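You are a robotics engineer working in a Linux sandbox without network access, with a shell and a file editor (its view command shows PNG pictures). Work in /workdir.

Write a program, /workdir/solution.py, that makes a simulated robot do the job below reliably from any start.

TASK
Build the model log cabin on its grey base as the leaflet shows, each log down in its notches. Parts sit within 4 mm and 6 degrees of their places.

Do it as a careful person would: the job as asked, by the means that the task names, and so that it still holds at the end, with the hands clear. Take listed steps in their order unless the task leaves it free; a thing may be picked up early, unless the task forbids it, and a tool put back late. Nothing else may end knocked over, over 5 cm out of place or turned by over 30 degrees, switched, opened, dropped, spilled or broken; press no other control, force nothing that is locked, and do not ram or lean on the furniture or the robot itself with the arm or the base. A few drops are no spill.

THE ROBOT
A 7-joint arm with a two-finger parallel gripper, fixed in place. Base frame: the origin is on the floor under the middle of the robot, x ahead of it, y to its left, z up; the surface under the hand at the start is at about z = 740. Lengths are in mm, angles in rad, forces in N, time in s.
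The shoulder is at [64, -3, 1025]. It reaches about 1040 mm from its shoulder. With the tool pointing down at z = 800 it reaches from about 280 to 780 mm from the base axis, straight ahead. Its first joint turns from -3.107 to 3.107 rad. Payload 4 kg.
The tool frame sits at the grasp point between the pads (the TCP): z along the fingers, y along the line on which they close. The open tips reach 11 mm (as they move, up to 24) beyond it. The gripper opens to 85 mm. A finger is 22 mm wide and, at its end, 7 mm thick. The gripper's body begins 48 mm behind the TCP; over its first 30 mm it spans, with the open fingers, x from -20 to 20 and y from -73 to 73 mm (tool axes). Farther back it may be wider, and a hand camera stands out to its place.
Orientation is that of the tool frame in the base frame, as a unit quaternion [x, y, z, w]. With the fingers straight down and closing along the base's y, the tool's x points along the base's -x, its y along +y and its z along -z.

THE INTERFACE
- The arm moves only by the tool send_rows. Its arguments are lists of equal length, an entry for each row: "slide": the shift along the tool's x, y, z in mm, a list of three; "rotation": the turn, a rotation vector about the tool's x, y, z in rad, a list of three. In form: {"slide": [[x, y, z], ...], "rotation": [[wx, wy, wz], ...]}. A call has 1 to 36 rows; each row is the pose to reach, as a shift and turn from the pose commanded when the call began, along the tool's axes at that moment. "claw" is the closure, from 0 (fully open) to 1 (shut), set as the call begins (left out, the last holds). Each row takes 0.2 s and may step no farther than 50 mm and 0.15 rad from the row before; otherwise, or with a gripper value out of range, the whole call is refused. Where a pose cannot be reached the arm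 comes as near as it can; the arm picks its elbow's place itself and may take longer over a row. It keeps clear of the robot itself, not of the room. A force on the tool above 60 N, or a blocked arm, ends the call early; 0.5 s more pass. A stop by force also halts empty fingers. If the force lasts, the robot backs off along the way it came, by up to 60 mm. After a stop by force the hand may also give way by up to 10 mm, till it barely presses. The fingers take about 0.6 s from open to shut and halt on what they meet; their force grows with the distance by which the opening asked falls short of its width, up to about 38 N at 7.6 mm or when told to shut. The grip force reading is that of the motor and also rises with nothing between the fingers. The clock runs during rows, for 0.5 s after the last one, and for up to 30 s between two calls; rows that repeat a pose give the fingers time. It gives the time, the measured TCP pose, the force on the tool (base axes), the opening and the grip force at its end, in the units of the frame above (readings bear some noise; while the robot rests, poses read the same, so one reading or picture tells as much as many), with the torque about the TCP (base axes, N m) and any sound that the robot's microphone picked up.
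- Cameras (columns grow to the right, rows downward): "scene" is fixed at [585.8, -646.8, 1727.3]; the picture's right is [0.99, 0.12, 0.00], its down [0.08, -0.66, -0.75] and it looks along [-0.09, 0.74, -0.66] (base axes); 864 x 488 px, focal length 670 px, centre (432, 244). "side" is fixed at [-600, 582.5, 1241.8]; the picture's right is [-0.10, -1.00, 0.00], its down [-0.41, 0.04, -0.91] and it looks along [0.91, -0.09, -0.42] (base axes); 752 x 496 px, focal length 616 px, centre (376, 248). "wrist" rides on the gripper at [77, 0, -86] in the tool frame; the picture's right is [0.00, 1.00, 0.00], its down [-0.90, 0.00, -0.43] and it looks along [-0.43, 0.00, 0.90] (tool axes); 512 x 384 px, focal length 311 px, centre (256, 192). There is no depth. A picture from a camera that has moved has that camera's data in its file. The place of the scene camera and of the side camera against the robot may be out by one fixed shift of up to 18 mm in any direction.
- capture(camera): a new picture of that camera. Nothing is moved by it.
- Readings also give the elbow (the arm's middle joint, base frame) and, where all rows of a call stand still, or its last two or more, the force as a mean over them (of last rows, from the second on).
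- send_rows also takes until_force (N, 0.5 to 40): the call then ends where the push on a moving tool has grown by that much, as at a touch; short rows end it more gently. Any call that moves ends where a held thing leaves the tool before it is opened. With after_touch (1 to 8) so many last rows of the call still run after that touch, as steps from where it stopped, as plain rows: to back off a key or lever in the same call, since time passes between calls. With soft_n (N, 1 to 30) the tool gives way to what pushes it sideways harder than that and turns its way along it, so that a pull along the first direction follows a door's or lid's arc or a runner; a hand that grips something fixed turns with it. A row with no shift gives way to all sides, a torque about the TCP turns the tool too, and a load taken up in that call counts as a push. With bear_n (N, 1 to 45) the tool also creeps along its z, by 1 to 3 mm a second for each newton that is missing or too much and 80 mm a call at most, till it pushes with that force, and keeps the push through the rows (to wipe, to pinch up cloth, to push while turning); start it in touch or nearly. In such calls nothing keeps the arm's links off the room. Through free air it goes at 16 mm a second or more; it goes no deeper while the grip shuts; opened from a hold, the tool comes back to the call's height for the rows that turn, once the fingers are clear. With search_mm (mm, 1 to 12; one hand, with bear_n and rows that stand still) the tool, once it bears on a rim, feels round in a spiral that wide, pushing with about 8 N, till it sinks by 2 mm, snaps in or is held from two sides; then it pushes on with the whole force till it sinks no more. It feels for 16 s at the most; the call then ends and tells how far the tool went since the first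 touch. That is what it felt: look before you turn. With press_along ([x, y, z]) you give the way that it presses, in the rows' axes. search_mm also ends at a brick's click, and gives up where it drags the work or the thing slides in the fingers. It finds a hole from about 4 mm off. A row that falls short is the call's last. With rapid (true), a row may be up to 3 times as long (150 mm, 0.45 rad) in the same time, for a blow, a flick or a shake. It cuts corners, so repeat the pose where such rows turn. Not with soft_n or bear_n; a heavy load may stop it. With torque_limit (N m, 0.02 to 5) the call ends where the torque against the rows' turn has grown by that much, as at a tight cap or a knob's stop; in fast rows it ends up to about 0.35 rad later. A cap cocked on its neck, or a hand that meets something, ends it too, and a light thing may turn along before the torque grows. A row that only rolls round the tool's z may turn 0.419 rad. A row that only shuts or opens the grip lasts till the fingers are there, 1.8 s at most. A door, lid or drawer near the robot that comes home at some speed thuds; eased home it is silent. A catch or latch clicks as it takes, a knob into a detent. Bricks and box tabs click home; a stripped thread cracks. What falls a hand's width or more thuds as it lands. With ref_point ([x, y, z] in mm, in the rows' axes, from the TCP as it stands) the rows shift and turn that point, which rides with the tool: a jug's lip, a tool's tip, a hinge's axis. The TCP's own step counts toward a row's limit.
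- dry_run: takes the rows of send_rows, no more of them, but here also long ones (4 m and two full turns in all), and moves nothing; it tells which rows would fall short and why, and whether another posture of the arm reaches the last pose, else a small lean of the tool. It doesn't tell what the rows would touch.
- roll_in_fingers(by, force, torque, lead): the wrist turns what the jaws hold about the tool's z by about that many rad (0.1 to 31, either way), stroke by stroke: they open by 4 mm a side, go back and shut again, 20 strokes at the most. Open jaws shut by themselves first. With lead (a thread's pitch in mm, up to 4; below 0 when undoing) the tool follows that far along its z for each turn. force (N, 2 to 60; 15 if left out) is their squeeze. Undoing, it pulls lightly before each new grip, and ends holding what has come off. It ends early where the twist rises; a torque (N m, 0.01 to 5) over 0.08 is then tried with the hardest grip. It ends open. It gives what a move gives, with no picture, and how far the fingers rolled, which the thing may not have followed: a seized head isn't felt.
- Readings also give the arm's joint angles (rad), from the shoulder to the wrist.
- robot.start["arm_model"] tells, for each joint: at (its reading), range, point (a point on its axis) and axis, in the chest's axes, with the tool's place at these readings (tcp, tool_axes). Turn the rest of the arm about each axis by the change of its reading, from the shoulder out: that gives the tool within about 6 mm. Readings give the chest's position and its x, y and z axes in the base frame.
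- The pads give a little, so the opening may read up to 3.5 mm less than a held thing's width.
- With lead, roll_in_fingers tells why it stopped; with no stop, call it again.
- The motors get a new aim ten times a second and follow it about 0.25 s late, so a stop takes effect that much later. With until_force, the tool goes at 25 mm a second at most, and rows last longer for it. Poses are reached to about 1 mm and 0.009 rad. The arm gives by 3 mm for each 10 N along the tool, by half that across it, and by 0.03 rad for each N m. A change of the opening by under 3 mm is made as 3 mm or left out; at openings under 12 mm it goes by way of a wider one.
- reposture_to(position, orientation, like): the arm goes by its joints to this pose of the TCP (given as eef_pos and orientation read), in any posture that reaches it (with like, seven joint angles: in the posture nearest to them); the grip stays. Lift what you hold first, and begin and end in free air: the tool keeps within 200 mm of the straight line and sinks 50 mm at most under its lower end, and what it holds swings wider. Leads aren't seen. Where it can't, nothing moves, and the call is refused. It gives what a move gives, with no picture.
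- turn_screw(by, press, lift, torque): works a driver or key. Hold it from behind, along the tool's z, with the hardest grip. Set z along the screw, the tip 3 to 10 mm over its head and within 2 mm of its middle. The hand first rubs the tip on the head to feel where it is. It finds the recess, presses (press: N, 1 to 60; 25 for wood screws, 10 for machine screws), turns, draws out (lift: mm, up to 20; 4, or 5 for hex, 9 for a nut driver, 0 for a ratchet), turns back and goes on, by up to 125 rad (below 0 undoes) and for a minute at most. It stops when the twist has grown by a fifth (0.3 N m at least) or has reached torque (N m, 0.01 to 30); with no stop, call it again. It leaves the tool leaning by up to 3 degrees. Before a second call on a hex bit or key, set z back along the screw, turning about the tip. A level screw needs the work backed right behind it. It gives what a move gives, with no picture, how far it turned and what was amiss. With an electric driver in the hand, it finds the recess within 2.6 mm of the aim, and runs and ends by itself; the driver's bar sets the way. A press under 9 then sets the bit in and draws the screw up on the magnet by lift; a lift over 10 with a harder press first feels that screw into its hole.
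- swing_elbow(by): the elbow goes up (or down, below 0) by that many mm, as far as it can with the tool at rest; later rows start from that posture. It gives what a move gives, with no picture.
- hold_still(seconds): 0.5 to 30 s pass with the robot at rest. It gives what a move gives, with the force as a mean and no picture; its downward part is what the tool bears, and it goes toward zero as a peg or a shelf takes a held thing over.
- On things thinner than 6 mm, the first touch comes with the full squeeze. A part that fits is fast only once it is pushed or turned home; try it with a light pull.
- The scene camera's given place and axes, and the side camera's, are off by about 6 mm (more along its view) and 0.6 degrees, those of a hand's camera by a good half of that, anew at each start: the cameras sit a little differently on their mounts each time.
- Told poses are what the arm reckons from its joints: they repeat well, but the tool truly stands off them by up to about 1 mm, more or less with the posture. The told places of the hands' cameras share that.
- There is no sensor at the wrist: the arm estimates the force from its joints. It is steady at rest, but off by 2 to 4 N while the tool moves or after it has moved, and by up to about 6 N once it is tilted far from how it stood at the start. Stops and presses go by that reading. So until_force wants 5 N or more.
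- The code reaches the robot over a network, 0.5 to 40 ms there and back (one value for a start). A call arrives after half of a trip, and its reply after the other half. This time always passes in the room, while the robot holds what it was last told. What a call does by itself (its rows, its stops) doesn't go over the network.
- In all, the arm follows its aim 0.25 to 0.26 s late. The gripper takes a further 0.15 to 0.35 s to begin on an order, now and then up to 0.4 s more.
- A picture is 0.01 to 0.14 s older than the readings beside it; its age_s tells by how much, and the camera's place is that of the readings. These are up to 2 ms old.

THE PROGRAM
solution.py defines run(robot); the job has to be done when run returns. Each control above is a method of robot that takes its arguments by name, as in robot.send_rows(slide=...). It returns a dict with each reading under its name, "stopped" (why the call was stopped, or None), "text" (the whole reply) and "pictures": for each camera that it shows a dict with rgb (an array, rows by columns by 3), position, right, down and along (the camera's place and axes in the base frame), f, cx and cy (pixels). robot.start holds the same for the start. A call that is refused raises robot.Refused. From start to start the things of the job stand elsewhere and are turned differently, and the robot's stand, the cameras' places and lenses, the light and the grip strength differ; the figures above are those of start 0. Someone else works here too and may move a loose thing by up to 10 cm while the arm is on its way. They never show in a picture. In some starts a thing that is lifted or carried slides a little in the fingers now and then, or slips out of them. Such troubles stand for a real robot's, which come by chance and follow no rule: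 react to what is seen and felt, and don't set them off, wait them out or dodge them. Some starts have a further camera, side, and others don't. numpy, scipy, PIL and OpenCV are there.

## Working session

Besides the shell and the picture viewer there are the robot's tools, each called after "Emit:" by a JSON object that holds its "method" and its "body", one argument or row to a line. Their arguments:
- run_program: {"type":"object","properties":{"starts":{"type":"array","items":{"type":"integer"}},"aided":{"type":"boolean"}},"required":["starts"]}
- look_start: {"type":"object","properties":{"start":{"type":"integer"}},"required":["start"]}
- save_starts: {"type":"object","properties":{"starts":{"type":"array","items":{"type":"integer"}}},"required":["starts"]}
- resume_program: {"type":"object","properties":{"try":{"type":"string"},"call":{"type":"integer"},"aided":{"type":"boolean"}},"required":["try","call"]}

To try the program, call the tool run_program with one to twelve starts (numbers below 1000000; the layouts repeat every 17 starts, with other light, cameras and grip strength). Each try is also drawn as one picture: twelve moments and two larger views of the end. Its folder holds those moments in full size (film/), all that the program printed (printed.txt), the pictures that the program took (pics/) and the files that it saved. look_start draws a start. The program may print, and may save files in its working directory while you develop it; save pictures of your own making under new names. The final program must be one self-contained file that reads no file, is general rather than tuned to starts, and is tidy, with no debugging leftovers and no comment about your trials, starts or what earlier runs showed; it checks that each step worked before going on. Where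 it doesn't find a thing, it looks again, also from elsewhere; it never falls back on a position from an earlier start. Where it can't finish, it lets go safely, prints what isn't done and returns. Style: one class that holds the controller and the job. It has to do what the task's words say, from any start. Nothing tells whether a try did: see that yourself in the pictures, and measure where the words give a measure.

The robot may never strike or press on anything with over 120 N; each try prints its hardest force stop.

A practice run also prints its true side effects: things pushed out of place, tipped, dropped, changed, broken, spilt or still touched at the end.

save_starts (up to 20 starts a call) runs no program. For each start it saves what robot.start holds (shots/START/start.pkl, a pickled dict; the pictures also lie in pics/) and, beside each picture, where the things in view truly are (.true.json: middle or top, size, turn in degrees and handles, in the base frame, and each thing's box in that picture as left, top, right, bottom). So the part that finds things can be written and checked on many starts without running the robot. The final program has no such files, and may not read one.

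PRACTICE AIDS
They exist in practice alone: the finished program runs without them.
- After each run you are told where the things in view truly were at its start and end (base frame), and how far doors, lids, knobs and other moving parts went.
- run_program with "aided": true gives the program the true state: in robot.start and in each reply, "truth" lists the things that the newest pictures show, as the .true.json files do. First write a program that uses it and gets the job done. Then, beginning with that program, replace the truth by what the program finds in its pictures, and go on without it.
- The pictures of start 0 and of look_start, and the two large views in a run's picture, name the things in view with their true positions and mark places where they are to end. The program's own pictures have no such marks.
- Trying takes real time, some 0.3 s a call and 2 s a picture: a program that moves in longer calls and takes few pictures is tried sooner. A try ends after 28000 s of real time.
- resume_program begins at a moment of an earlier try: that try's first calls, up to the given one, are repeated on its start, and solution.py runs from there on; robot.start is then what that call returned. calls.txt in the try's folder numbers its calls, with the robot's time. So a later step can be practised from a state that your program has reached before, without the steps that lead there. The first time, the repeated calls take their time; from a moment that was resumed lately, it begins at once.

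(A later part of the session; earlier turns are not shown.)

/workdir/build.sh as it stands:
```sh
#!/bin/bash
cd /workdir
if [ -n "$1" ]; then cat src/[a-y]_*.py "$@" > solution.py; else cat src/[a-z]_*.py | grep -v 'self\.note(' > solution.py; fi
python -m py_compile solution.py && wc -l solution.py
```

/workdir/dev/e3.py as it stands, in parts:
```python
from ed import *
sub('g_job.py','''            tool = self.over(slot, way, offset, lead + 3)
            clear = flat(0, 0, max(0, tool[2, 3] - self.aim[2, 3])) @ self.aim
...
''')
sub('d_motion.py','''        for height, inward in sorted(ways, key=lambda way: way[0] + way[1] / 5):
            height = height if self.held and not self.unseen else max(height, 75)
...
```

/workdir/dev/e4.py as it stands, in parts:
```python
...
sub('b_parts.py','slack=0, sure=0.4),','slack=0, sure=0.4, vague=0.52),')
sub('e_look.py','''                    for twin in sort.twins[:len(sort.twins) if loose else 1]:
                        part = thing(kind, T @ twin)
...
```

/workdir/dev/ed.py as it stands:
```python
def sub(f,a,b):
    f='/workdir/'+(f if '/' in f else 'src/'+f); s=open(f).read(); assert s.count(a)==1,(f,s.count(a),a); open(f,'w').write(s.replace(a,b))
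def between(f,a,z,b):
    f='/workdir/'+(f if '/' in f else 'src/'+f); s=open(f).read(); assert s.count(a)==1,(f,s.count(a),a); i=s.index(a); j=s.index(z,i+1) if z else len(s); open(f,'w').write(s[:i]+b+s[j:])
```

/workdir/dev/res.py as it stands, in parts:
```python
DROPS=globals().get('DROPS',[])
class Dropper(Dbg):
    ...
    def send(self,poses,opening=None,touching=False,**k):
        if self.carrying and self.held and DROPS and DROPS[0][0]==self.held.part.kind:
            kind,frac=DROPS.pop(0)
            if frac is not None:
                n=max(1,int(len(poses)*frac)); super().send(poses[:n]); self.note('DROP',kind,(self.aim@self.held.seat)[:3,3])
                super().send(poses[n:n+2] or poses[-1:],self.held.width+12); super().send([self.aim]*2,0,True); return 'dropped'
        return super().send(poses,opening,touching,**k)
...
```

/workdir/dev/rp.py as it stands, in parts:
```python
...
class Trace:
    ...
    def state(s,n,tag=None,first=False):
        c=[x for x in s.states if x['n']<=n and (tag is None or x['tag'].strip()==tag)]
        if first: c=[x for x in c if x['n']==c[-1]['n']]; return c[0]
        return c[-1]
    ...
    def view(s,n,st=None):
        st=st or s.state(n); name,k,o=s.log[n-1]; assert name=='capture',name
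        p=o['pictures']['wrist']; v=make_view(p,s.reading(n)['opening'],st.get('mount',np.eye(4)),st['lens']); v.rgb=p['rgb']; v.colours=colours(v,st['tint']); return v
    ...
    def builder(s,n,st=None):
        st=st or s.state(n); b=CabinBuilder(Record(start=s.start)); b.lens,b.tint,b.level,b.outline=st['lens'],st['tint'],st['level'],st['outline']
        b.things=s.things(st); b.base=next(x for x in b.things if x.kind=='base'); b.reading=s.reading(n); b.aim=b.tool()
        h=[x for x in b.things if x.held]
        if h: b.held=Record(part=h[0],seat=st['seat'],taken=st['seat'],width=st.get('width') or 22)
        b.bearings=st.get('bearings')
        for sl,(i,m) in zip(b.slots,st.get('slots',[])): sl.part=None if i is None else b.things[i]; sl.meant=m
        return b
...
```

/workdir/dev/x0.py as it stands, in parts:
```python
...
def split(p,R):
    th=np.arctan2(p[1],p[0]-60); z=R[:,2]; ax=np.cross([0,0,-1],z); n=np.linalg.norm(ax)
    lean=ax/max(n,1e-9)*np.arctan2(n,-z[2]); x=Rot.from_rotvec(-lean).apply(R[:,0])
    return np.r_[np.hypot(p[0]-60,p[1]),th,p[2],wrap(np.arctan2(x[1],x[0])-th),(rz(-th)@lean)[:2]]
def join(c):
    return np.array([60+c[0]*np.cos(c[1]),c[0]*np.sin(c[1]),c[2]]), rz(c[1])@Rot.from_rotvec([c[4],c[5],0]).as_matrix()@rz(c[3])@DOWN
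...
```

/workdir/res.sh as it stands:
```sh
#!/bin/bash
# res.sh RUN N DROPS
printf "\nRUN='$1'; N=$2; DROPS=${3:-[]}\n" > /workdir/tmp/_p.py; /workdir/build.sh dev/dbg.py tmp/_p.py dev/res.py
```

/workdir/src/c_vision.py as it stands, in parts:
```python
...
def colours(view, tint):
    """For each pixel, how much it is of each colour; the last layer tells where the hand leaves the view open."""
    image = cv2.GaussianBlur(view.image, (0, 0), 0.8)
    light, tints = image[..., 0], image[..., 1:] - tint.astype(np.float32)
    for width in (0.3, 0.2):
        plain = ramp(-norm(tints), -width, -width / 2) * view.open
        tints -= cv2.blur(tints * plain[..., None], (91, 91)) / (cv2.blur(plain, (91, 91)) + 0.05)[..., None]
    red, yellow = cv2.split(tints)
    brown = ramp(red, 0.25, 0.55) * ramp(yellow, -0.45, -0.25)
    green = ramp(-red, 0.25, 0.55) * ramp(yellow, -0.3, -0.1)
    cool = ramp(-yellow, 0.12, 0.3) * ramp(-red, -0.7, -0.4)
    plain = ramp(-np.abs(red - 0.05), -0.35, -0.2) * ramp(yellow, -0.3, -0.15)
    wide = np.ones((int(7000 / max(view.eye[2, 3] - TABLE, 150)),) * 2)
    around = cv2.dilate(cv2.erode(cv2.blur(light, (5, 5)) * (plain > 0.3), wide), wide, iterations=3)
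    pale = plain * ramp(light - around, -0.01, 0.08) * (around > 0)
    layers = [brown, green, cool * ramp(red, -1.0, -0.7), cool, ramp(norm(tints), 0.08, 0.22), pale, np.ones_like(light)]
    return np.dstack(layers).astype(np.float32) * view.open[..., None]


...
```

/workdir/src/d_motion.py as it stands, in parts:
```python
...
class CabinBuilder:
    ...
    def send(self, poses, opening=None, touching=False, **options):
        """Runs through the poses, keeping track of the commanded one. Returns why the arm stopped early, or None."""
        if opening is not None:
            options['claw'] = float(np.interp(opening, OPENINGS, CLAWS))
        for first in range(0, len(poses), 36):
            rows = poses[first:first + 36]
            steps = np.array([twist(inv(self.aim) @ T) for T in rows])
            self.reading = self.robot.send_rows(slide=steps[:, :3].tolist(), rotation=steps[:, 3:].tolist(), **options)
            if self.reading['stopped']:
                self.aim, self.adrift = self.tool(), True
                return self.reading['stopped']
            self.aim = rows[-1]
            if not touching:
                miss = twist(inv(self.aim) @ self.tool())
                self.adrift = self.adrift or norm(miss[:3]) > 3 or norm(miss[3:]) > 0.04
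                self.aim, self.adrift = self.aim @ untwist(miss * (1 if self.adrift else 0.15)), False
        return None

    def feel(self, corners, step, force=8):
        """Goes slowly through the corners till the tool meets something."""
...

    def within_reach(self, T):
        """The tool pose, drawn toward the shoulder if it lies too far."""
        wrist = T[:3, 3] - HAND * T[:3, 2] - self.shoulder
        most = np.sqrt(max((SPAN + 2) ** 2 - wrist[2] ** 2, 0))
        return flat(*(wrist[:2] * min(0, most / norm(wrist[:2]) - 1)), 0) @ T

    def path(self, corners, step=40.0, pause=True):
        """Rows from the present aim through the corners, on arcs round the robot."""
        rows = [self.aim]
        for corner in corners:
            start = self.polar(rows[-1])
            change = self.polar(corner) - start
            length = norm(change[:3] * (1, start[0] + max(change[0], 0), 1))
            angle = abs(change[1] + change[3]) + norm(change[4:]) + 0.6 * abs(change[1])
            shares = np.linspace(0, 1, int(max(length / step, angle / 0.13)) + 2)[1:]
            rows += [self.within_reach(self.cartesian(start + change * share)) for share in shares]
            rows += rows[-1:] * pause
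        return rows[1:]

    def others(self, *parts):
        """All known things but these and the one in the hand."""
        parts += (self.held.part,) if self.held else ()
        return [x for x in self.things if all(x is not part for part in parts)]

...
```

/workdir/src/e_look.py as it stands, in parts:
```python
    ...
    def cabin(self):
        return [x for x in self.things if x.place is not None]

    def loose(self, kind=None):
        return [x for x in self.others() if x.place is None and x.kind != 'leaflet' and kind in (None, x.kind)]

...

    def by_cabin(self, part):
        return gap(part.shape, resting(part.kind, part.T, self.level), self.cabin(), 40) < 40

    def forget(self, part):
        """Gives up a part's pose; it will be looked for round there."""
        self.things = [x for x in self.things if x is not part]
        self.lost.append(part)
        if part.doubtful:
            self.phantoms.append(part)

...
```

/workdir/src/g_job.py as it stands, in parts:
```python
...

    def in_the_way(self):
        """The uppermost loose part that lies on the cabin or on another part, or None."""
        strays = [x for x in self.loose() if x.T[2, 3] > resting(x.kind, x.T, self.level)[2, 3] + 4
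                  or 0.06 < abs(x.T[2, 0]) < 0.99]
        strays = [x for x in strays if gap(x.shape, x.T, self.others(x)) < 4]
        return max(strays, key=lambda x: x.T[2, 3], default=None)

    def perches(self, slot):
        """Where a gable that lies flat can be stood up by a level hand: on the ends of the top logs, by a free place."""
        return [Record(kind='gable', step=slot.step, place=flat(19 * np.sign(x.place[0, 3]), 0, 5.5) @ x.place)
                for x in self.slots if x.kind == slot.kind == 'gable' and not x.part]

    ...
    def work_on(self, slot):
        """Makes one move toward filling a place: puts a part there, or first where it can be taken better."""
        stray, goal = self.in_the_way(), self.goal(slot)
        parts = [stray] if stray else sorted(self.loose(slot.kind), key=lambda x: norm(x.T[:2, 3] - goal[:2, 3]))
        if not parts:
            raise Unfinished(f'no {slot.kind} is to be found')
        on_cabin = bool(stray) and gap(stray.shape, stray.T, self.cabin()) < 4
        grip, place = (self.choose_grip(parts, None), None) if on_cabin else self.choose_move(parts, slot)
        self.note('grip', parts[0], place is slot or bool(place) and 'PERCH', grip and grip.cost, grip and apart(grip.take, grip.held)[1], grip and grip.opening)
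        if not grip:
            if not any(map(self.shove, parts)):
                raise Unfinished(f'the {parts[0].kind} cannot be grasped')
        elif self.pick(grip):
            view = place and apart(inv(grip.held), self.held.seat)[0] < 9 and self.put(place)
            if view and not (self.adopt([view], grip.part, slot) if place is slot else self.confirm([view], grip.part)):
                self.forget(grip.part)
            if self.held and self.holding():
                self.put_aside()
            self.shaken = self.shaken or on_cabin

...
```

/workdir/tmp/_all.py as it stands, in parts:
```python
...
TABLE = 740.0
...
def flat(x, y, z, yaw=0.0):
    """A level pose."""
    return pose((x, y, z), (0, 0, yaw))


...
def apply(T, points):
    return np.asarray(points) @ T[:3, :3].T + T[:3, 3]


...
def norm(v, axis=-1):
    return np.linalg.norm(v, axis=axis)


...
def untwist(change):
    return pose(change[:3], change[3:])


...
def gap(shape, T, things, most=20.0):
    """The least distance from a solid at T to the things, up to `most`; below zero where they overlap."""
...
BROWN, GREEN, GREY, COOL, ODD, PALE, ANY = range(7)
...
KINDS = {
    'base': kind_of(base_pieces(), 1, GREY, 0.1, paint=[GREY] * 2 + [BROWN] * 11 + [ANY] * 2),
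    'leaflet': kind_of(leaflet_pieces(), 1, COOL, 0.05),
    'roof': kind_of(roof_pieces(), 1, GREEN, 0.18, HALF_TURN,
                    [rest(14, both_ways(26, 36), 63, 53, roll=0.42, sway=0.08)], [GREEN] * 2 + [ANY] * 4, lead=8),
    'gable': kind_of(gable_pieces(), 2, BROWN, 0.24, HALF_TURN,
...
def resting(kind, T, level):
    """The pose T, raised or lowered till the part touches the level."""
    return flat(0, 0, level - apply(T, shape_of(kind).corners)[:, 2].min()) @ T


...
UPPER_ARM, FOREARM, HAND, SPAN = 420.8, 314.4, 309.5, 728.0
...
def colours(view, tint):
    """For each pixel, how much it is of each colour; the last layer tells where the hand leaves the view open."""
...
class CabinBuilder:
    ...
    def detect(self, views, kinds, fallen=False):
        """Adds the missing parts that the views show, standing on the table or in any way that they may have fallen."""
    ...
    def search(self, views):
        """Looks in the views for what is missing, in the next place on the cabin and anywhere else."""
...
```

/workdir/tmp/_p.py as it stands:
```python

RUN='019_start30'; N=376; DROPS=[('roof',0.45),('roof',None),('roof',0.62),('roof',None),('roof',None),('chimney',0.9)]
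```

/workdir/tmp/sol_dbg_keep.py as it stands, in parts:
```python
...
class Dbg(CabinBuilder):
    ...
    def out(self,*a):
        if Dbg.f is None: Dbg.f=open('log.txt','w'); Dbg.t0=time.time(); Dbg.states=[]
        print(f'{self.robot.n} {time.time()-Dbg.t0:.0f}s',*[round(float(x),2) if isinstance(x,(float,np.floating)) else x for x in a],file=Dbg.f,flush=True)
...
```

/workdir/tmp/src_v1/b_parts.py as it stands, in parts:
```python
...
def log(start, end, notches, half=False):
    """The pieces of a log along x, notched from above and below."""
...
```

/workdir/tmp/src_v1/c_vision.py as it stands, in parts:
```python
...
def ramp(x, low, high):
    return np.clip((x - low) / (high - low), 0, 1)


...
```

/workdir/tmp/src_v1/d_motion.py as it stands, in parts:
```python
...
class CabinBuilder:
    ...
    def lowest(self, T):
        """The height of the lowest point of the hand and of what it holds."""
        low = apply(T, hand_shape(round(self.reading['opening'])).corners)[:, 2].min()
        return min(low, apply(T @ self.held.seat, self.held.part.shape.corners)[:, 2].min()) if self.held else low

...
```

View /workdir/tmp/o.png

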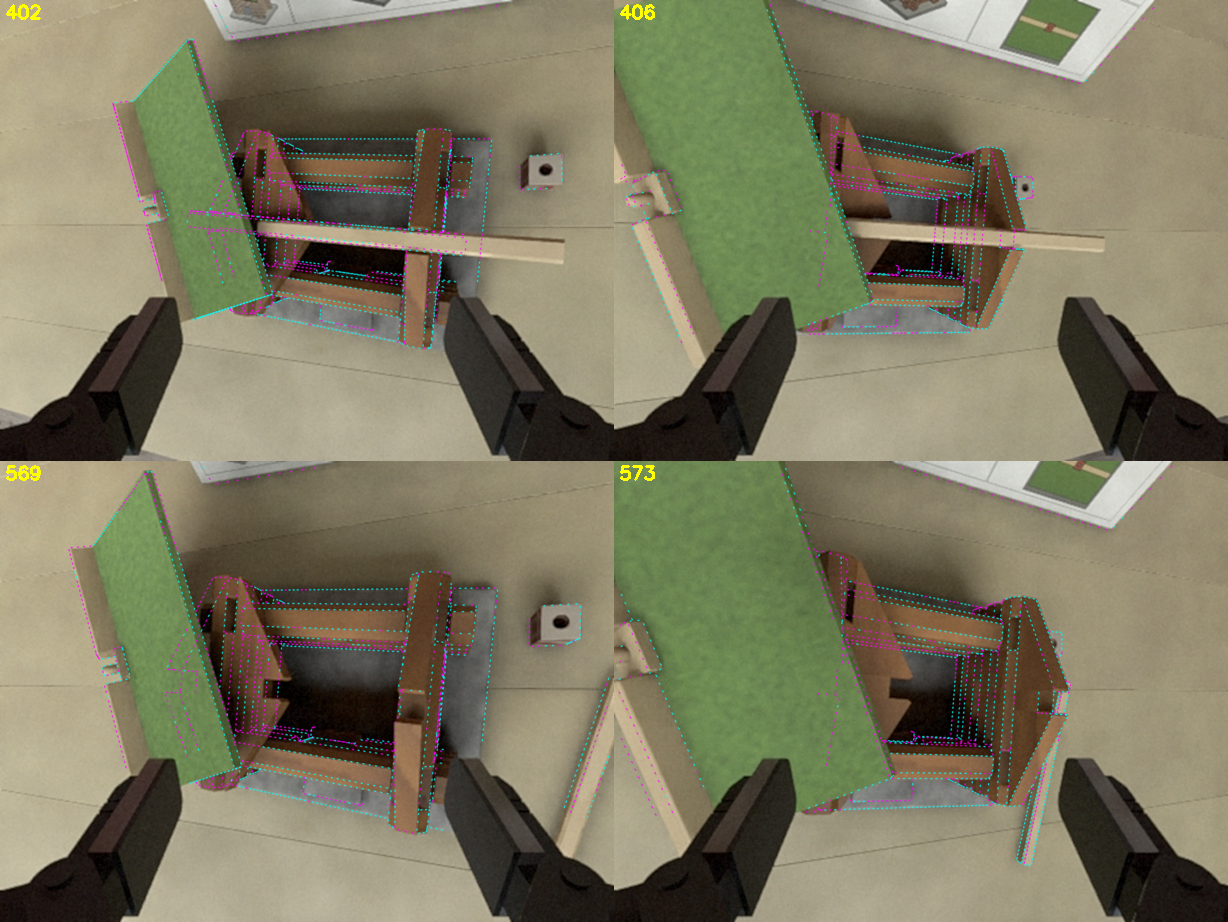

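```bash
cd /workdir && tail -8 runs/021_start30/log.txt | cut -c1-160; tail -12 runs/021_start30/calls.txt | cut -c1-200; cd dev; cat > t43.py <<'E'
from rp import *
t=Trace('021_start30')
for i in range(1036,len(t.log)):
    n,k,o=t.log[i]
    if n!='capture': print(i+1,n,len(k.get('slide',[])),np.array(o['eef_pos']),np.array(o['joint angles']),o['stopped'],o['opening'],[l for l in o['text'].splitlines() if 'short' in l or 'reach' in l])
print([(s['n'],s['tag']) for s in t.states[-6:]])
E
python t43.py
```

```text
1036 744s  cabin [ 0.   -0.14  0.4  -0.04 -0.04 -0.  ] 0.44 4785
1036 744s sits gable 0.47 [ 0.17 -0.03  0.46 -0.1  -0.13  0.18] 0.65
1036 745s sits long log 0.56 [ 0.3  -0.24 -0.4  -1.06 -0.06 -0.06] 0.7
1036 745s grip gable PERCH 4.66 0.0 71
1043 752s    send None err [-0.19 -0.44  0.07  0.21 -0.13 -0.01] F [-0.3, -3.6, -1.4] open 61.6
1045 753s  held 0.24 [ 0.05  0.07  0.04  0.01  0.03 -0.  ]
1049 759s    send None err [-0.49  0.01 67.27  0.   -0.   -0.  ] F [-1.7, -2.4, -1.5] open 69.2
1051 760s end [-1.93 -1.29  1.5  -3.   -0.8   0.26] 739.13 1689.9 ['gable']
1040 1673.7 s send_rows
1041 1673.8 s capture
1042 1676.1 s send_rows
1043 1678.1 s send_rows
1044 1679.2 s send_rows
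1045 1679.3 s capture
1046 1683.5 s send_rows
1047 1685.9 s send_rows
1048 1687.3 s send_rows
1049 1688.2 s send_rows
1050 1688.3 s capture
1051 1689.9 s send_rows
1037 send_rows 36 [540.  128.5 832.7] [-0.35  0.69 -0.61  2.29 -0.17 -0.37 -2.36] None 70.8 []
1038 send_rows 4 [539.6 119.5 819.3] [-0.4   0.75 -0.64  2.31 -0.16 -0.44 -2.4 ] None 70.8 []
1040 send_rows 5 [557.5 129.7 794.1] [-0.35  0.84 -0.61  2.25 -0.17 -0.48 -2.38] None 70.8 []
1042 send_rows 5 [579.2 142.3 765.2] [-0.3   0.93 -0.58  2.17 -0.17 -0.5  -2.36] None 70.8 []
1043 send_rows 2 [579.1 142.3 765.4] [-0.3   0.93 -0.58  2.17 -0.17 -0.5  -2.36] None 61.6 []
1044 send_rows 3 [578.7 142.2 800.4] [-0.31  0.83 -0.6   2.18 -0.22 -0.41 -2.36] None 61.6 []
1046 send_rows 36 [467.5 110.9 806.2] [-0.51  0.85 -0.78  2.53 -0.25 -0.71 -2.25] None 61.6 ['out of reach, approached as far as the arm can: row 8 (row 8: joint 4 at its end (1 is at the shoulder); short by 22.0 mm and 0.0 rad)']
1047 send_rows 6 [467.2 111.1 765.8] [-0.54  1.08 -0.82  2.53 -0.28 -0.89 -2.09] None 61.6 []
1048 send_rows 2 [467.1 111.2 764.6] [-0.54  1.08 -0.82  2.53 -0.28 -0.89 -2.09] None 69.2 []
1049 send_rows 7 [466.3 110.2 767.9] [-0.63  1.18 -0.99  2.53 -0.44 -0.95 -1.87] None 69.2 ['out of reach, approached as far as the arm can: row 1 (row 1: joint 4 at its end (1 is at the shoulder); short by 10.0 mm and 0.0 rad)']
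1051 send_rows 5 [466.3 110.1 828. ] [-0.73  1.   -1.18  2.52 -0.69 -0.8  -1.77] None 69.2 []
[(1036, ' cabin'), (1036, 'sits'), (1036, 'sits'), (1036, 'grip'), (1045, ' held'), (1051, 'end')]
```

```bash
cd /workdir/dev && python - <<'E'
from ed import *
between('d_motion.py','    def within_reach(','    def path(','''    def within_reach(self, T):
        """The tool pose, moved toward or away from the shoulder if it lies too far or too near."""
        wrist = T[:3, 3] - HAND * T[:3, 2] - self.shoulder
        limits = np.sqrt(np.maximum(np.square((290, SPAN + 2)) - wrist[2] ** 2, 0))
        return flat(*(wrist[:2] * (np.clip(1, *limits / norm(wrist[:2])) - 1)), 0) @ T

''')
sub('d_motion.py','''                self.aim, self.adrift = self.aim @ untwist(miss * (1 if self.adrift else 0.15)), False
''','''                self.aim, self.adrift = self.aim @ untwist(miss * (1 if self.adrift else 0.15)), False
                if norm(miss[:3]) > 15 or norm(miss[3:]) > 0.15:
                    return 'out of reach'
''')
between('g_job.py','    def in_the_way(','    def perches','''    def in_the_way(self):
        """The uppermost loose part that touches the cabin or lies on another part, or None."""
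        strays = [x for x in self.loose() if self.by_cabin(x, 4) or gap(x.shape, x.T, self.others(x)) < 4
                  and (lowest(x.shape, x.T) > self.level + 4 or 0.06 < abs(x.T[2, 0]) < 0.99)]
        return max(strays, key=lambda x: apply(x.T, x.shape.corners)[:, 2].max(), default=None)

''')
between('e_look.py','    def by_cabin(','    def forget','''    def by_cabin(self, part, reach=40):
        """Whether a part is that near the cabin, or would be if it fell."""
        poses = part.T, resting(part.kind, part.T, self.level)
        return any(gap(part.shape, T, self.cabin(), reach) < reach for T in poses)

''')
sub('g_job.py','bool(stray) and gap(stray.shape, stray.T, self.cabin()) < 4','bool(stray) and self.by_cabin(stray, 4)')
E
cat > t44.py <<'E'
from rp import *
t=Trace('021_start30')
ims=[]
for n in (408,412,414,699):
    v=t.view(n); st=t.state(n); row=[v.rgb,np.dstack([v.colours[...,PALE]*255]*3).astype(np.uint8)]
    v.eye[2,3]-=100; row.append(np.dstack([colours(v,st['tint'])[...,PALE]*255]*3).astype(np.uint8)); print(v.eye[2,3]+100-TABLE)
    ims.append(np.hstack(row))
cv2.imwrite('/workdir/tmp/o.png',cv2.resize(np.vstack(ims),None,fx=.7,fy=.7)[...,::-1])
E
python t44.py
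```

```text
315.60815913935676
399.7701121878024
312.8522935858962
315.20874056161006
```

View /workdir/tmp/o.png

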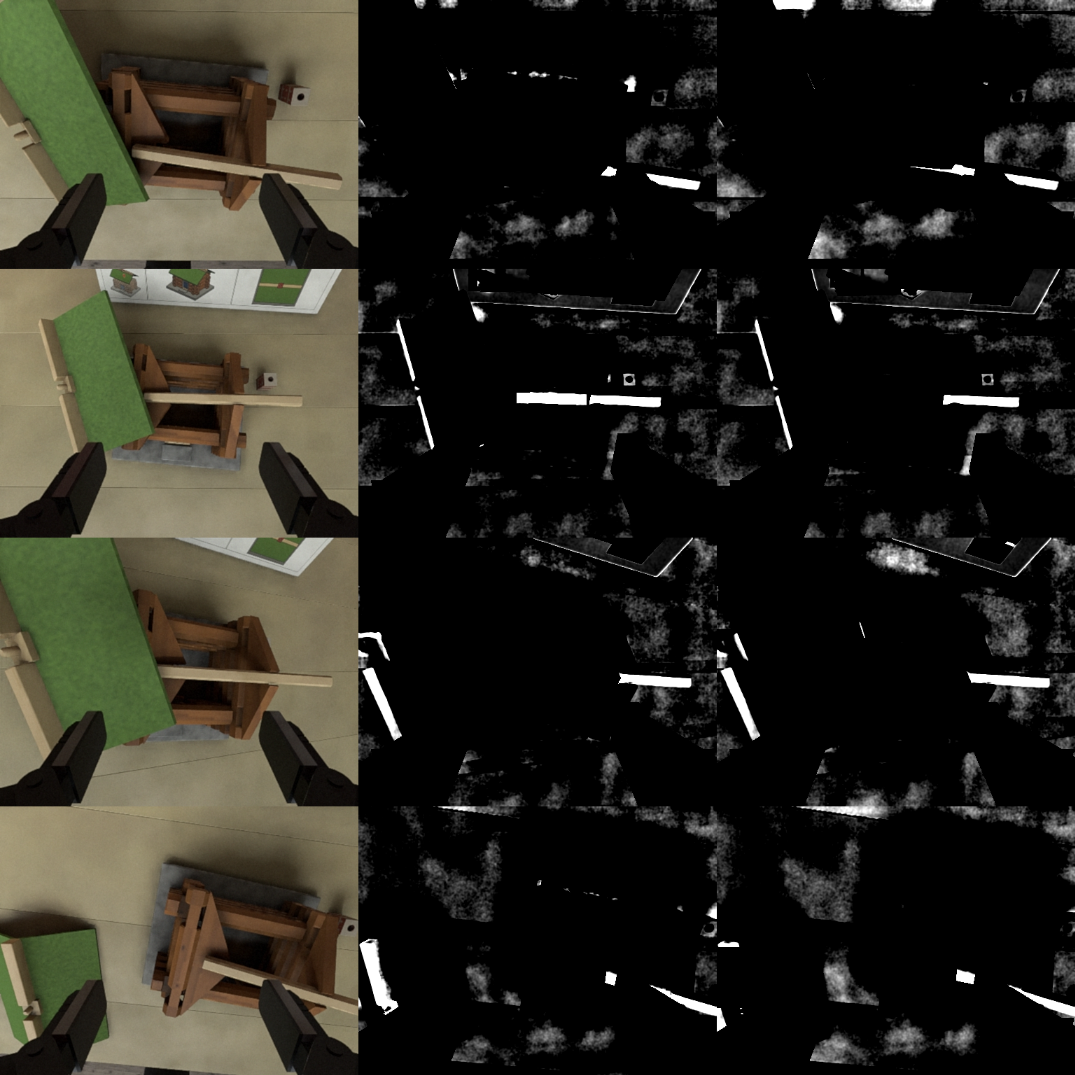

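```bash
cd /workdir/dev && cat t36.py; ls ../runs; python - <<'E'
from ed import *
sub('c_vision.py','''    pale = plain * ramp(light - around, -0.01, 0.08) * (around > 0)
''','''    pale = plain * ramp(light - np.where(around > 0, around, np.percentile(around, 70) - 0.15), -0.01, 0.08)
''')
E
cat > t45.py <<'E'
from rp import *
import time
t=Trace('021_start30')
for n,k in((414,4),(488,4),(565,4),(705,4),(867,4)):
    st=t.state(n,'SEARCH'); b=t.builder(n,st); b.note=lambda *a: print('  ',*[x.kind if hasattr(x,'kind') else x for x in a])
    ns=[i for i in range(n,0,-1) if t.log[i-1][0]=='capture'][:k]; views=[t.view(i,st) for i in ns]
    t0=time.time(); b.detect(views,['beam'],True); print(n,time.time()-t0)
E
python t45.py
```

```text
from rp import *
from multiprocessing import Pool
def one(run):
    t=Trace(run); R=[]; first=[s for s in t.states if s['tag']=='grip'][0]['n']
    lines=[l for l in open(f'/workdir/runs/{run}/log.txt') if ' SEARCH ' in l]
    nv={int(l.split()[0]):int(l.split()[3]) for l in lines}
    for s in t.states:
        if s['tag']!='found' or s['outline'] is None: continue
        k=s['things'][-1][0]; n=s['n']
        if k in('base','leaflet') or not s['lens'][0,3]: continue
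        if n not in nv and k not in('door','chimney','beam'): continue
        caps=[i for i in range(2,n+1) if t.log[i-1][0]=='capture' and 'wrist' in t.log[i-1][2]['pictures']][-nv.get(n,99):]
        L=t.things(s); p=L[-1]
        caps=sorted(caps,key=lambda i:norm(np.array(t.log[i-1][2]['pictures']['wrist']['position'][:2])-p.T[:2,3]))[:6]
        V=[t.view(i,s) for i in caps]
        a,sh=agreement(V,p,L[:-1]); c=colour_shares(V,p,L[:-1])
        R.append(f'{k:9} {run[:3]}/{run[9:]:3} {n:4} v{nv.get(n,0):2} a {a:.2f} sh {sh/len(p.shape.points):.1f} in {c[0]:.2f} out {c[1]:.2f} s {a*(c[0]-c[1]):.2f} {np.round(p.T[:3,3]).astype(int)} {np.round(p.T[2,:3],1)}')
    return R
if __name__=='__main__':
    R=sum(Pool(2).map(one,sys.argv[1:]),[]); print('\n'.join(sorted(R)))
002_start0
003_start1
004_start1
005_start10
005_start13
005_start14
005_start16
005_start3
005_start7
006_start2
006_start4
006_start5
006_start6
006_start8
006_start9
007_start6
008_start0
008_start1
008_start2
008_start3
009_start0
009_start1
009_start10
009_start4
009_start5
009_start7
009_start8
009_start9
010_start0
010_start7
010_start8
010_start9
012_start0
012_start11
012_start12
012_start13
012_start8
012_start9
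013_start9
014_start9
015_start25
015_start28
015_start30
015_start31
015_start32
015_start33
016_start11
016_start28
016_start4
017_start18
017_start19
017_start20
017_start21
017_start22
017_start23
017_start24
017_start27
017_start28
018_start19
018_start23
018_start24
018_start28
018_start30
019_start23
019_start24
019_start28
019_start30
020_start30
021_start30
   tried beam 0.12 0.09 0.06 0.04 0.04 0.02 0.01 0.01
414 4.3282928466796875
   tried beam 0.14 0.1 0.06 0.06 0.04 0.03 0.03 0.01
   found beam 0.1422656724813326 [525.17 377.85 873.05] [-0.2   0.11  0.97]
488 4.427870988845825
   tried beam 0.33 0.33 0.11 0.1 0.1 0.08 0.08 0.06
   found beam 0.3347725678328478 [543.95 251.14 746.41] [ 0.   -0.03  1.  ]
565 3.712874174118042
   tried beam 0.09 0.06 0.05 0.04 0.03 0.02 0.02 0.02
705 3.532529830932617
   tried beam 0.22 0.17 0.1 0.08 0.08 0.08 0.04 0.04
   found beam 0.21759476687597998 [504.65 402.33 865.93] [-0.21  0.06  0.98]
867 3.9210729598999023
```

```bash
cd /workdir/dev && cat > t46.py <<'E'
from rp import *
from multiprocessing import Pool
def one(run):
    t=Trace(run); st=[s for s in t.states if s['tag']=='found' and s['n']<70][-1]; n=st['n']
    b=t.builder(n,st); old=b.things; b.things=[b.base]; out=[]
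    views=[t.view(i,st) for i in range(2,n+1) if t.log[i-1][0]=='capture' and 'wrist' in t.log[i-1][2]['pictures']]
    b.note=lambda *a: out.append(a)
    b.detect(views,['leaflet','roof','gable','long log','cross log','short log','beam'] if 0 else KINDS)
    far=max(min([norm(x.T[:2,3]-y.T[:2,3]) for y in b.things if y.kind==x.kind] or [999]) for x in old if x.kind!='leaflet')
    return f"{run} {len(old)} {len(b.things)} far {far:.1f} "+' '.join(f"{a[1]} {np.array(a[2:6])}" for a in out if a[0]=='tried' and a[1] in('beam',))
if __name__=='__main__':
    print('\n'.join(Pool(2).map(one,sys.argv[1:])))
E
time python t46.py 015_start25 015_start31 015_start32 015_start33 016_start11 016_start4 017_start18 017_start20 017_start21 017_start22 017_start27 018_start19 019_start23 019_start24 019_start28 019_start30 012_start0 012_start12 012_start13 012_start8 012_start9
```

```text
multiprocessing.pool.RemoteTraceback: 
"""
Traceback (most recent call last):
  File "/workdir/dev/t46.py", line 4, in one
    t=Trace(run); st=[s for s in t.states if s['tag']=='found' and s['n']<70][-1]; n=st['n']
  File "/workdir/dev/rp.py", line 4, in __init__
    s.start,s.log,s.states=pickle.load(open(sorted(glob.glob(f'/workdir/runs/{run}*/trace.pkl'))[0],'rb'))
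                                            ~~~~~~~~~~~~~~~~~~~~~~~~~~~~~~~~~~~~~~~~~~~~~~~~~~~~^^^
IndexError: list index out of range
"""

The above exception was the direct cause of the following exception:

Traceback (most recent call last):
  File "/workdir/dev/t46.py", line 12, in <module>
    print('\n'.join(Pool(2).map(one,sys.argv[1:])))
                    ~~~~~~~~~~~^^^^^^^^^^^^^^^^^^
IndexError: list index out of range

real	6m27.087s
user	12m2.832s
sys	0m9.321s
```

```bash
cd /workdir/dev && ls ../runs/*/trace.pkl | cut -d/ -f3 | tr '\n' ' '; df -h /workdir | tail -1; sed -i "s/    print('\\\\n'.join(Pool(2).map(one,sys.argv\[1:\])))/    [print(r,flush=True) for r in Pool(2).imap(one,sys.argv[1:])]/" t46.py; tail -2 t46.py; timeout 560 python t46.py $(ls ../runs/01[5-9]*/trace.pkl | cut -d/ -f3 | grep -v -e 018_start2 -e 018_start30 -e 017_start2[348] -e 017_start19 -e 015_start28 -e 015_start30 -e 016_start28)
```

```text
007_start6 008_start0 008_start1 008_start2 008_start3 009_start0 009_start1 009_start10 009_start4 009_start5 009_start7 009_start8 009_start9 010_start0 010_start7 010_start8 010_start9 012_start0 012_start11 012_start12 012_start13 012_start8 012_start9 013_start9 014_start9 015_start25 015_start28 015_start30 015_start31 015_start32 015_start33 017_start18 017_start19 017_start20 017_start21 017_start22 017_start23 017_start24 017_start27 017_start28 018_start19 018_start23 018_start24 018_start28 018_start30 019_start23 019_start24 019_start28 019_start30 020_start30 021_start30 /dev/vda        252G  9.6G   72G  12% /
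if __name__=='__main__':
    [print(r,flush=True) for r in Pool(2).imap(one,sys.argv[1:])]
015_start25 22 22 far 0.1 beam [0.17 0.05 0.05 0.04]
015_start31 22 22 far 0.7 beam [0.25 0.08 0.07 0.05]
015_start32 22 22 far 0.5 beam [0.26 0.05 0.05 0.03]
015_start33 22 22 far 0.3 beam [0.29 0.05 0.04 0.03]
017_start18 22 22 far 0.1 beam [0.3  0.09 0.06 0.04]
017_start20 22 22 far 0.2 beam [0.3  0.13 0.08 0.07]
017_start21 22 22 far 0.1 beam [0.27 0.08 0.07 0.05]
017_start22 22 22 far 0.2 beam [0.26 0.06 0.06 0.06]
017_start27 22 22 far 0.1 beam [0.27 0.05 0.05 0.05]
018_start19 22 22 far 0.1 beam [0.25 0.06 0.05 0.03]
019_start23 22 22 far 0.1 beam [0.22 0.08 0.07 0.06]
019_start24 22 22 far 0.2 beam [0.25 0.07 0.06 0.03]
019_start28 22 22 far 0.1 beam [0.23 0.04 0.01 0.01]
019_start30 22 22 far 0.3 beam [0.26 0.05 0.03 0.02]
```

```bash
cd /workdir && python - <<'E'
s=open('dev/res.py').read()
s=s.replace('''        if self.carrying and self.held and DROPS and DROPS[0][0]==self.held.part.kind:
''','''        if self.carrying and self.held and DROPS and DROPS[0][0]=='any':
            import random,os
            if not hasattr(self,'rng'): self.rng=random.Random(os.getcwd())
            _,p,lo,hi=DROPS[0]
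            if self.rng.random()<p and not getattr(self,'just',0): DROPS[0]=(self.held.part.kind,self.rng.uniform(lo,hi)); self.just=2
            else: self.just=max(getattr(self,'just',0)-1,0)
        if self.carrying and self.held and DROPS and DROPS[0][0]==self.held.part.kind:
''')
open('dev/res.py','w').write(s)
E
./res.sh '' 0 "[('any',0.35,0.6,0.98)]*5"; cat dev/ev.sh
```

```text
1760 solution.py
#!/bin/bash
# ev.sh run [from to]: unusual events only
awk -v a=${2:-0} -v b=${3:-99999} '$1>=a && $1<=b' /workdir/runs/$1/log.txt | awk '/ grip /{g=1} !g{next} / sits /{ if (!last) next } {last=($0~/SEARCH|INSPECT|sits/)} /FORGET|SEARCH|searched|found|ASIDE|INSPECT|SHOVE|stopped|sits| end |DROP|grip .* (False|PERCH)/||(/ down /&&!/down 0.0 0.0/){print}' | sed -E 's/ [0-9]+s / /; s/ +/ /g; s/\[ /[/g; s/send stopped in row/stop/' | cut -c1-${W:-100}
```

Emit:
{"method": "run_program", "body": {
  "starts": [1,5,10,13],
  "aided": true
}}

```text
start 1: the program ran to its end; ended at 1621 s after 1025 calls; force stops 0; side effects: none; picture: runs/022_start1/film.png
truly, at the start (base frame, mm): cabin base middle [492.0, 355.0, 752.0], turned -39.0 degrees; cabin door middle [368.0, 245.0, 767.0], turned -73.0 degrees; cross log middle [216.0, 674.0, 751.0], turned 146.0 degrees; cross log middle [230.0, 354.0, 751.0], turned 67.0 degrees; long log middle [544.0, -34.0, 751.0], turned -52.0 degrees; short log middle [811.0, -115.0, 751.0], turned -153.0 degrees; short log middle [660.0, -115.0, 751.0], turned -159.0 degrees; cross log middle [176.0, 417.0, 751.0], turned 51.0 degrees; cross log middle [31.0, 640.0, 751.0], turned 176.0 degrees; long log middle [546.0, 51.0, 751.0], turned -45.0 degrees; short log middle [767.0, -38.0, 751.0], turned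 53.0 degrees; short log middle [881.0, 6.0, 751.0], turned -13.0 degrees; cross log middle [127.0, 534.0, 751.0], turned 49.0 degrees; cross log middle [62.0, 543.0, 751.0], turned 45.0 degrees; long log middle [595.0, 87.0, 751.0], turned -43.0 degrees; long log middle [611.0, 134.0, 751.0], turned -43.0 degrees
truly, at the end (base frame, mm): cabin base middle [492.0, 355.0, 752.0], turned -39.0 degrees; cabin door middle [461.0, 316.0, 781.0], turned 141.0 degrees; cross log middle [551.0, 316.0, 787.0], turned 51.0 degrees; cross log middle [441.0, 403.0, 765.0], turned 52.0 degrees; long log middle [544.0, -34.0, 751.0], turned -52.0 degrees; short log middle [485.0, 330.0, 787.0], turned 94.0 degrees; short log middle [513.0, 285.0, 776.0], turned -39.0 degrees; cross log middle [550.0, 316.0, 765.0], turned 51.0 degrees; cross log middle [31.0, 640.0, 751.0], turned 176.0 degrees; long log middle [546.0, 51.0, 751.0], turned -45.0 degrees; short log middle [419.0, 359.0, 776.0], turned 142.0 degrees; short log middle [419.0, 359.0, 798.0], turned 141.0 degrees; cross log middle [441.0, 403.0, 787.0], turned 51.0 degrees; cross log middle [62.0, 543.0, 751.0], turned 45.0 degrees; long log middle [595.0, 87.0, 751.0], turned -43.0 degrees; long log middle [526.0, 397.0, 776.0], turned -38.0 degrees
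Not finished: no short log is to be found. Not in place: short log (step 5), long log (step 5), cross log (step 6), cross log (step 6), long log (step 7), long log (step 7), gable (step 8), gable (step 8), beam (step 9), roof (step 10), chimney (step 11).

start 5: the program ran to its end; ended at 319 s after 188 calls; force stops 0; side effects: none; picture: runs/022_start5/film.png
truly, at the start (base frame, mm): cabin base middle [437.0, 513.0, 752.0], turned 150.0 degrees; cabin door middle [357.0, 307.0, 767.0], turned -22.0 degrees; cross log middle [170.0, 488.0, 751.0], turned 48.0 degrees; cross log middle [138.0, 527.0, 751.0], turned 40.0 degrees; long log middle [445.0, 140.0, 751.0], turned -45.0 degrees; short log middle [853.0, 225.0, 751.0], turned 136.0 degrees; short log middle [659.0, -7.0, 751.0], turned 82.0 degrees; cross log middle [82.0, 563.0, 751.0], turned 47.0 degrees; cross log middle [70.0, 617.0, 751.0], turned 46.0 degrees; long log middle [475.0, 192.0, 751.0], turned -45.0 degrees; short log middle [698.0, 231.0, 751.0], turned -38.0 degrees; short log middle [562.0, 28.0, 751.0], turned -72.0 degrees; cross log middle [8.0, 645.0, 751.0], turned 33.0 degrees; cross log middle [-54.0, 760.0, 751.0], turned -25.0 degrees; long log middle [529.0, 231.0, 751.0], turned -48.0 degrees; long log middle [552.0, 269.0, 751.0], turned -45.0 degrees
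truly, at the end (base frame, mm): cabin base middle [437.0, 513.0, 752.0], turned 150.0 degrees; cabin door middle [434.0, 490.0, 765.0], turned -33.0 degrees; cross log middle [170.0, 488.0, 751.0], turned 48.0 degrees; cross log middle [138.0, 527.0, 751.0], turned 40.0 degrees; long log middle [445.0, 140.0, 751.0], turned -45.0 degrees; short log middle [853.0, 225.0, 751.0], turned 136.0 degrees; short log middle [659.0, -7.0, 751.0], turned 82.0 degrees; cross log middle [82.0, 563.0, 751.0], turned 47.0 degrees; cross log middle [70.0, 617.0, 751.0], turned 46.0 degrees; long log middle [475.0, 192.0, 751.0], turned -45.0 degrees; short log middle [698.0, 231.0, 751.0], turned -38.0 degrees; short log middle [562.0, 28.0, 751.0], turned -72.0 degrees; cross log middle [8.0, 645.0, 751.0], turned 33.0 degrees; cross log middle [-54.0, 760.0, 751.0], turned -25.0 degrees; long log middle [529.0, 231.0, 751.0], turned -48.0 degrees; long log middle [552.0, 269.0, 751.0], turned -45.0 degrees
Not finished: the door cannot be grasped. Not in place: door (step 1), cross log (step 2), cross log (step 2), short log (step 3), short log (step 3), long log (step 3), cross log (step 4), cross log (step 4), short log (step 5), short log (step 5), long log (step 5), cross log (step 6), cross log (step 6), long log (step 7), long log (step 7), gable (step 8), gable (step 8), beam (step 9), roof (step 10), chimney (step 11).

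start 10: the program ran to its end; ended at 411 s after 225 calls; force stops 0; side effects: none; picture: runs/022_start10/film.png
truly, at the start (base frame, mm): cabin base middle [388.0, 442.0, 752.0], turned 46.0 degrees; cabin door middle [349.0, 248.0, 767.0], turned -48.0 degrees; cross log middle [172.0, 434.0, 751.0], turned 46.0 degrees; cross log middle [113.0, 464.0, 751.0], turned 42.0 degrees; long log middle [398.0, 109.0, 751.0], turned 127.0 degrees; short log middle [721.0, 32.0, 751.0], turned -130.0 degrees; short log middle [556.0, -23.0, 751.0], turned -55.0 degrees; cross log middle [203.0, 555.0, 751.0], turned -44.0 degrees; cross log middle [78.0, 490.0, 751.0], turned 44.0 degrees; long log middle [472.0, 135.0, 751.0], turned -47.0 degrees; short log middle [625.0, 71.0, 751.0], turned -122.0 degrees; short log middle [797.0, 230.0, 751.0], turned -70.0 degrees; cross log middle [42.0, 569.0, 751.0], turned 59.0 degrees; cross log middle [-41.0, 671.0, 751.0], turned 64.0 degrees; long log middle [480.0, 207.0, 751.0], turned -41.0 degrees; long log middle [547.0, 218.0, 751.0], turned -40.0 degrees
truly, at the end (base frame, mm): cabin base middle [388.0, 442.0, 752.0], turned 46.0 degrees; cabin door middle [506.0, 377.0, 762.0], turned -152.0 degrees; cross log middle [172.0, 434.0, 751.0], turned 46.0 degrees; cross log middle [113.0, 464.0, 751.0], turned 42.0 degrees; long log middle [398.0, 109.0, 751.0], turned 127.0 degrees; short log middle [721.0, 32.0, 751.0], turned -130.0 degrees; short log middle [556.0, -23.0, 751.0], turned -55.0 degrees; cross log middle [203.0, 555.0, 751.0], turned -44.0 degrees; cross log middle [78.0, 490.0, 751.0], turned 44.0 degrees; long log middle [472.0, 135.0, 751.0], turned -47.0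 degrees; short log middle [625.0, 71.0, 751.0], turned -122.0 degrees; short log middle [797.0, 230.0, 751.0], turned -70.0 degrees; cross log middle [42.0, 569.0, 751.0], turned 59.0 degrees; cross log middle [-41.0, 671.0, 751.0], turned 64.0 degrees; long log middle [480.0, 207.0, 751.0], turned -41.0 degrees; long log middle [547.0, 218.0, 751.0], turned -40.0 degrees
Not finished: the door does not go into its place. Not in place: door (step 1), cross log (step 2), cross log (step 2), short log (step 3), short log (step 3), long log (step 3), cross log (step 4), cross log (step 4), short log (step 5), short log (step 5), long log (step 5), cross log (step 6), cross log (step 6), long log (step 7), long log (step 7), gable (step 8), gable (step 8), beam (step 9), roof (step 10), chimney (step 11).

start 13: the program ran to its end; ended at 1379 s after 759 calls; force stops 0; side effects: none; picture: runs/022_start13/film.png
truly, at the start (base frame, mm): cabin base middle [477.0, 425.0, 752.0], turned -50.0 degrees; cabin door middle [381.0, 233.0, 767.0], turned -56.0 degrees; cross log middle [253.0, 423.0, 751.0], turned 45.0 degrees; cross log middle [204.0, 451.0, 751.0], turned 53.0 degrees; long log middle [494.0, 117.0, 751.0], turned -46.0 degrees; short log middle [637.0, 9.0, 751.0], turned 97.0 degrees; short log middle [894.0, 92.0, 751.0], turned 139.0 degrees; cross log middle [196.0, 514.0, 751.0], turned 44.0 degrees; cross log middle [141.0, 534.0, 751.0], turned 44.0 degrees; long log middle [536.0, 132.0, 751.0], turned -45.0 degrees; short log middle [663.0, -110.0, 751.0], turned -55.0 degrees; short log middle [790.0, -63.0, 751.0], turned -2.0 degrees; cross log middle [77.0, 624.0, 751.0], turned -165.0 degrees; cross log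 middle [-5.0, 692.0, 751.0], turned 41.0 degrees; long log middle [580.0, 196.0, 751.0], turned -40.0 degrees; long log middle [679.0, 215.0, 751.0], turned 119.0 degrees
truly, at the end (base frame, mm): cabin base middle [477.0, 425.0, 752.0], turned -50.0 degrees; cabin door middle [445.0, 398.0, 781.0], turned -49.0 degrees; cross log middle [437.0, 483.0, 765.0], turned 40.0 degrees; cross log middle [527.0, 376.0, 765.0], turned 40.0 degrees; long log middle [494.0, 117.0, 751.0], turned -46.0 degrees; short log middle [408.0, 444.0, 776.0], turned 132.0 degrees; short log middle [483.0, 353.0, 798.0], turned -50.0 degrees; cross log middle [437.0, 483.0, 787.0], turned 40.0 degrees; cross log middle [527.0, 376.0, 787.0], turned 40.0 degrees; long log middle [273.0, 508.0, 751.0], turned 30.0 degrees; short log middle [483.0, 353.0, 776.0], turned -50.0 degrees; short log middle [408.0, 444.0, 798.0], turned 131.0 degrees; cross log middle [437.0, 482.0, 809.0], turned 40.0 degrees; cross log middle [527.0, 376.0, 809.0], turned 40.0 degrees; long log middle [519.0, 460.0, 798.0], turned 130.0 degrees; long log middle [519.0, 460.0, 776.0], turned -50.0 degrees
Not finished: the long log does not go into its place. Not in place: long log (step 7), long log (step 7), gable (step 8), gable (step 8), beam (step 9), roof (step 10), chimney (step 11).
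```

```bash
cd /workdir/dev && cat > t47.py <<'E'
from rp import *
import re
tot=0;carried=0
for f in sorted(glob.glob('/workdir/runs/01[0-9]*/trace.pkl')+glob.glob('/workdir/runs/009*/trace.pkl')):
    run=f.split('/')[3]; t=Trace(run); txt=open(f.replace('trace.pkl','log.txt')).read()
    if 'DROP' in txt: continue
    out=[]; shut=False; prev=None; k0=0; picks=0
    for i,(n,k,o) in enumerate(t.log):
        if n=='capture': continue
        if 'claw' in k:
            shut=k['claw']>.99 and o['opening']>8; k0=i; picks+=shut
        elif shut and o['opening']<5:
            try:
                st=t.state(i); base=next(T for kk,T,h,p in st['things'] if kk=='base'); kind=[kk for kk,T,h,p in st['things'] if h]
            except Exception: kind=[]
            m=re.search(r'row (\d+)',o['stopped'] or '')
            out.append(f"{i+1}:{kind[0] if kind else '?'} +{i-k0} row {m and m.group(1)}/{len(k.get('slide',[]))} moved {norm(np.array(o['eef_pos'])-prev):.0f} d {norm(np.array(o['eef_pos'][:2])-base[:2,3]):.0f} z {o['eef_pos'][2]-740:.0f}"); shut=False
        prev=np.array(o['eef_pos'])
    tot+=1; carried+=picks
    if out: print(run,picks,'|'.join(out))
print(tot,carried)
E
python t47.py
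```

```text
009_start7 15 232:long log +3 row 27/33 moved 265 d 48 z 121
009_start8 1 52:door +3 row 8/8 moved 148 d 48 z 100
009_start9 14 124:short log +3 row 9/24 moved 148 d 354 z 115
010_start9 21 158:? +1 row 3/3 moved 36 d 378 z 65|359:? +1 row 3/3 moved 35 d 273 z 67
012_start13 19 414:cross log +3 row 11/17 moved 159 d 149 z 86|570:long log +3 row 15/32 moved 149 d 168 z 92
012_start8 12 124:cross log +3 row 22/23 moved 192 d 71 z 68|222:? +1 row 3/3 moved 35 d 242 z 60
012_start9 18 170:cross log +3 row 29/36 moved 429 d 123 z 91|366:gable +3 row 8/25 moved 92 d 248 z 123
013_start9 18 170:cross log +3 row 29/36 moved 429 d 123 z 91|366:gable +3 row 8/25 moved 92 d 248 z 123
014_start9 23 170:cross log +3 row 29/36 moved 429 d 123 z 91|366:gable +3 row 8/25 moved 92 d 248 z 123
015_start30 21 156:cross log +3 row 11/17 moved 170 d 139 z 87
017_start20 22 175:cross log +3 row 6/24 moved 74 d 299 z 60
017_start21 22 295:long log +5 row 4/4 moved 13 d 242 z 47
018_start30 19 364:roof +3 row 11/25 moved 184 d 198 z 237
019_start24 25 117:short log +3 row 7/35 moved 59 d 392 z 76|203:short log +3 row 7/30 moved 102 d 363 z 72|256:long log +3 row 9/19 moved 126 d 168 z 110|299:cross log +3 row 14/23 moved 256 d 202 z 68|457:chimney +3 row 8/23 moved 72 d 176 z 96
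44 692
```

```bash
cd /workdir && for r in 5 10; do echo == $r; dev/ev.sh 022_start$r | head -60; done
```

```text
== 5
49 DROP door [437.56 480.86 811.18]
51 FORGET door [452.68 526.72 813.62]
60 SEARCH 4 ['door']
60 searched ['door']
109 SEARCH 24 ['door']
109 searched ['door']
176 SEARCH 33 ['door']
176 found door 0.13 [1006.14 167.54 746.23] [-0.02 1. 0.04]
176 searched []
176 INSPECT
187 grip door False None None None
187 SHOVE
188 end [0.25 2.59 2.98 -9.46 5.52 -1.47] 739.45 318.7 ['door']
== 10
105 FORGET door [347.68 251.07 775.06]
113 SEARCH 4 ['door']
113 FORGET short log [621.27 69.52 751.19]
113 found short log 0.43 [375.66 370.83 755.17] [0. -0.07 1. ]
113 found door 0.32 [348.29 245.96 767.76] [-0.02 -0.02 1. ]
113 searched []
126 ASIDE
127 DROP door [448.14 340.52 806.96]
129 FORGET door [454.36 344.56 807.2 ]
139 SEARCH 4 ['door']
139 FORGET long log [553.06 219.32 752.76]
139 found door 0.5 [504.71 373.98 763.8 ] [-1. -0.02 -0.01]
139 searched ['long log']
149 SEARCH 4 ['long log']
149 FORGET long log [485.99 212.35 751.6 ]
149 searched ['long log']
159 SEARCH 4 ['long log']
159 FORGET cross log [358.45 495.58 761.78]
159 found long log 0.32 [341.57 480.95 763.84] [0.05 1. -0.04]
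159 found cross log 0.3 [526.92 231.16 751.28] [-0. 0.01 1. ]
159 searched ['long log']
183 stop 1: the arm was blocked (arm ne err [-100.67 82.01 -48.64 -3.49 -11.53 9.89] F [0.3, 0.4, -1
214 SEARCH 27 ['long log']
214 FORGET beam [231.48 296.77 745.68]
214 FORGET chimney [34.41 445.81 760.03]
214 FORGET short log [371.14 371.45 755.21]
214 found long log 0.45 [477.76 206.07 759.52] [-0.01 0.03 1. ]
214 found short log 0.53 [622.85 70.54 759.14] [-0.04 0. 1. ]
214 found beam 0.16 [90. 357.33 746.34] [-0.02 -0.03 1. ]
214 found chimney 0.58 [115.78 527.49 755.96] [-0.97 -0.22 0.08]
214 searched []
225 end [0.01 0.04 -0.77 0.14 0.06 0.03] 740.0 410.9 ['door']
```

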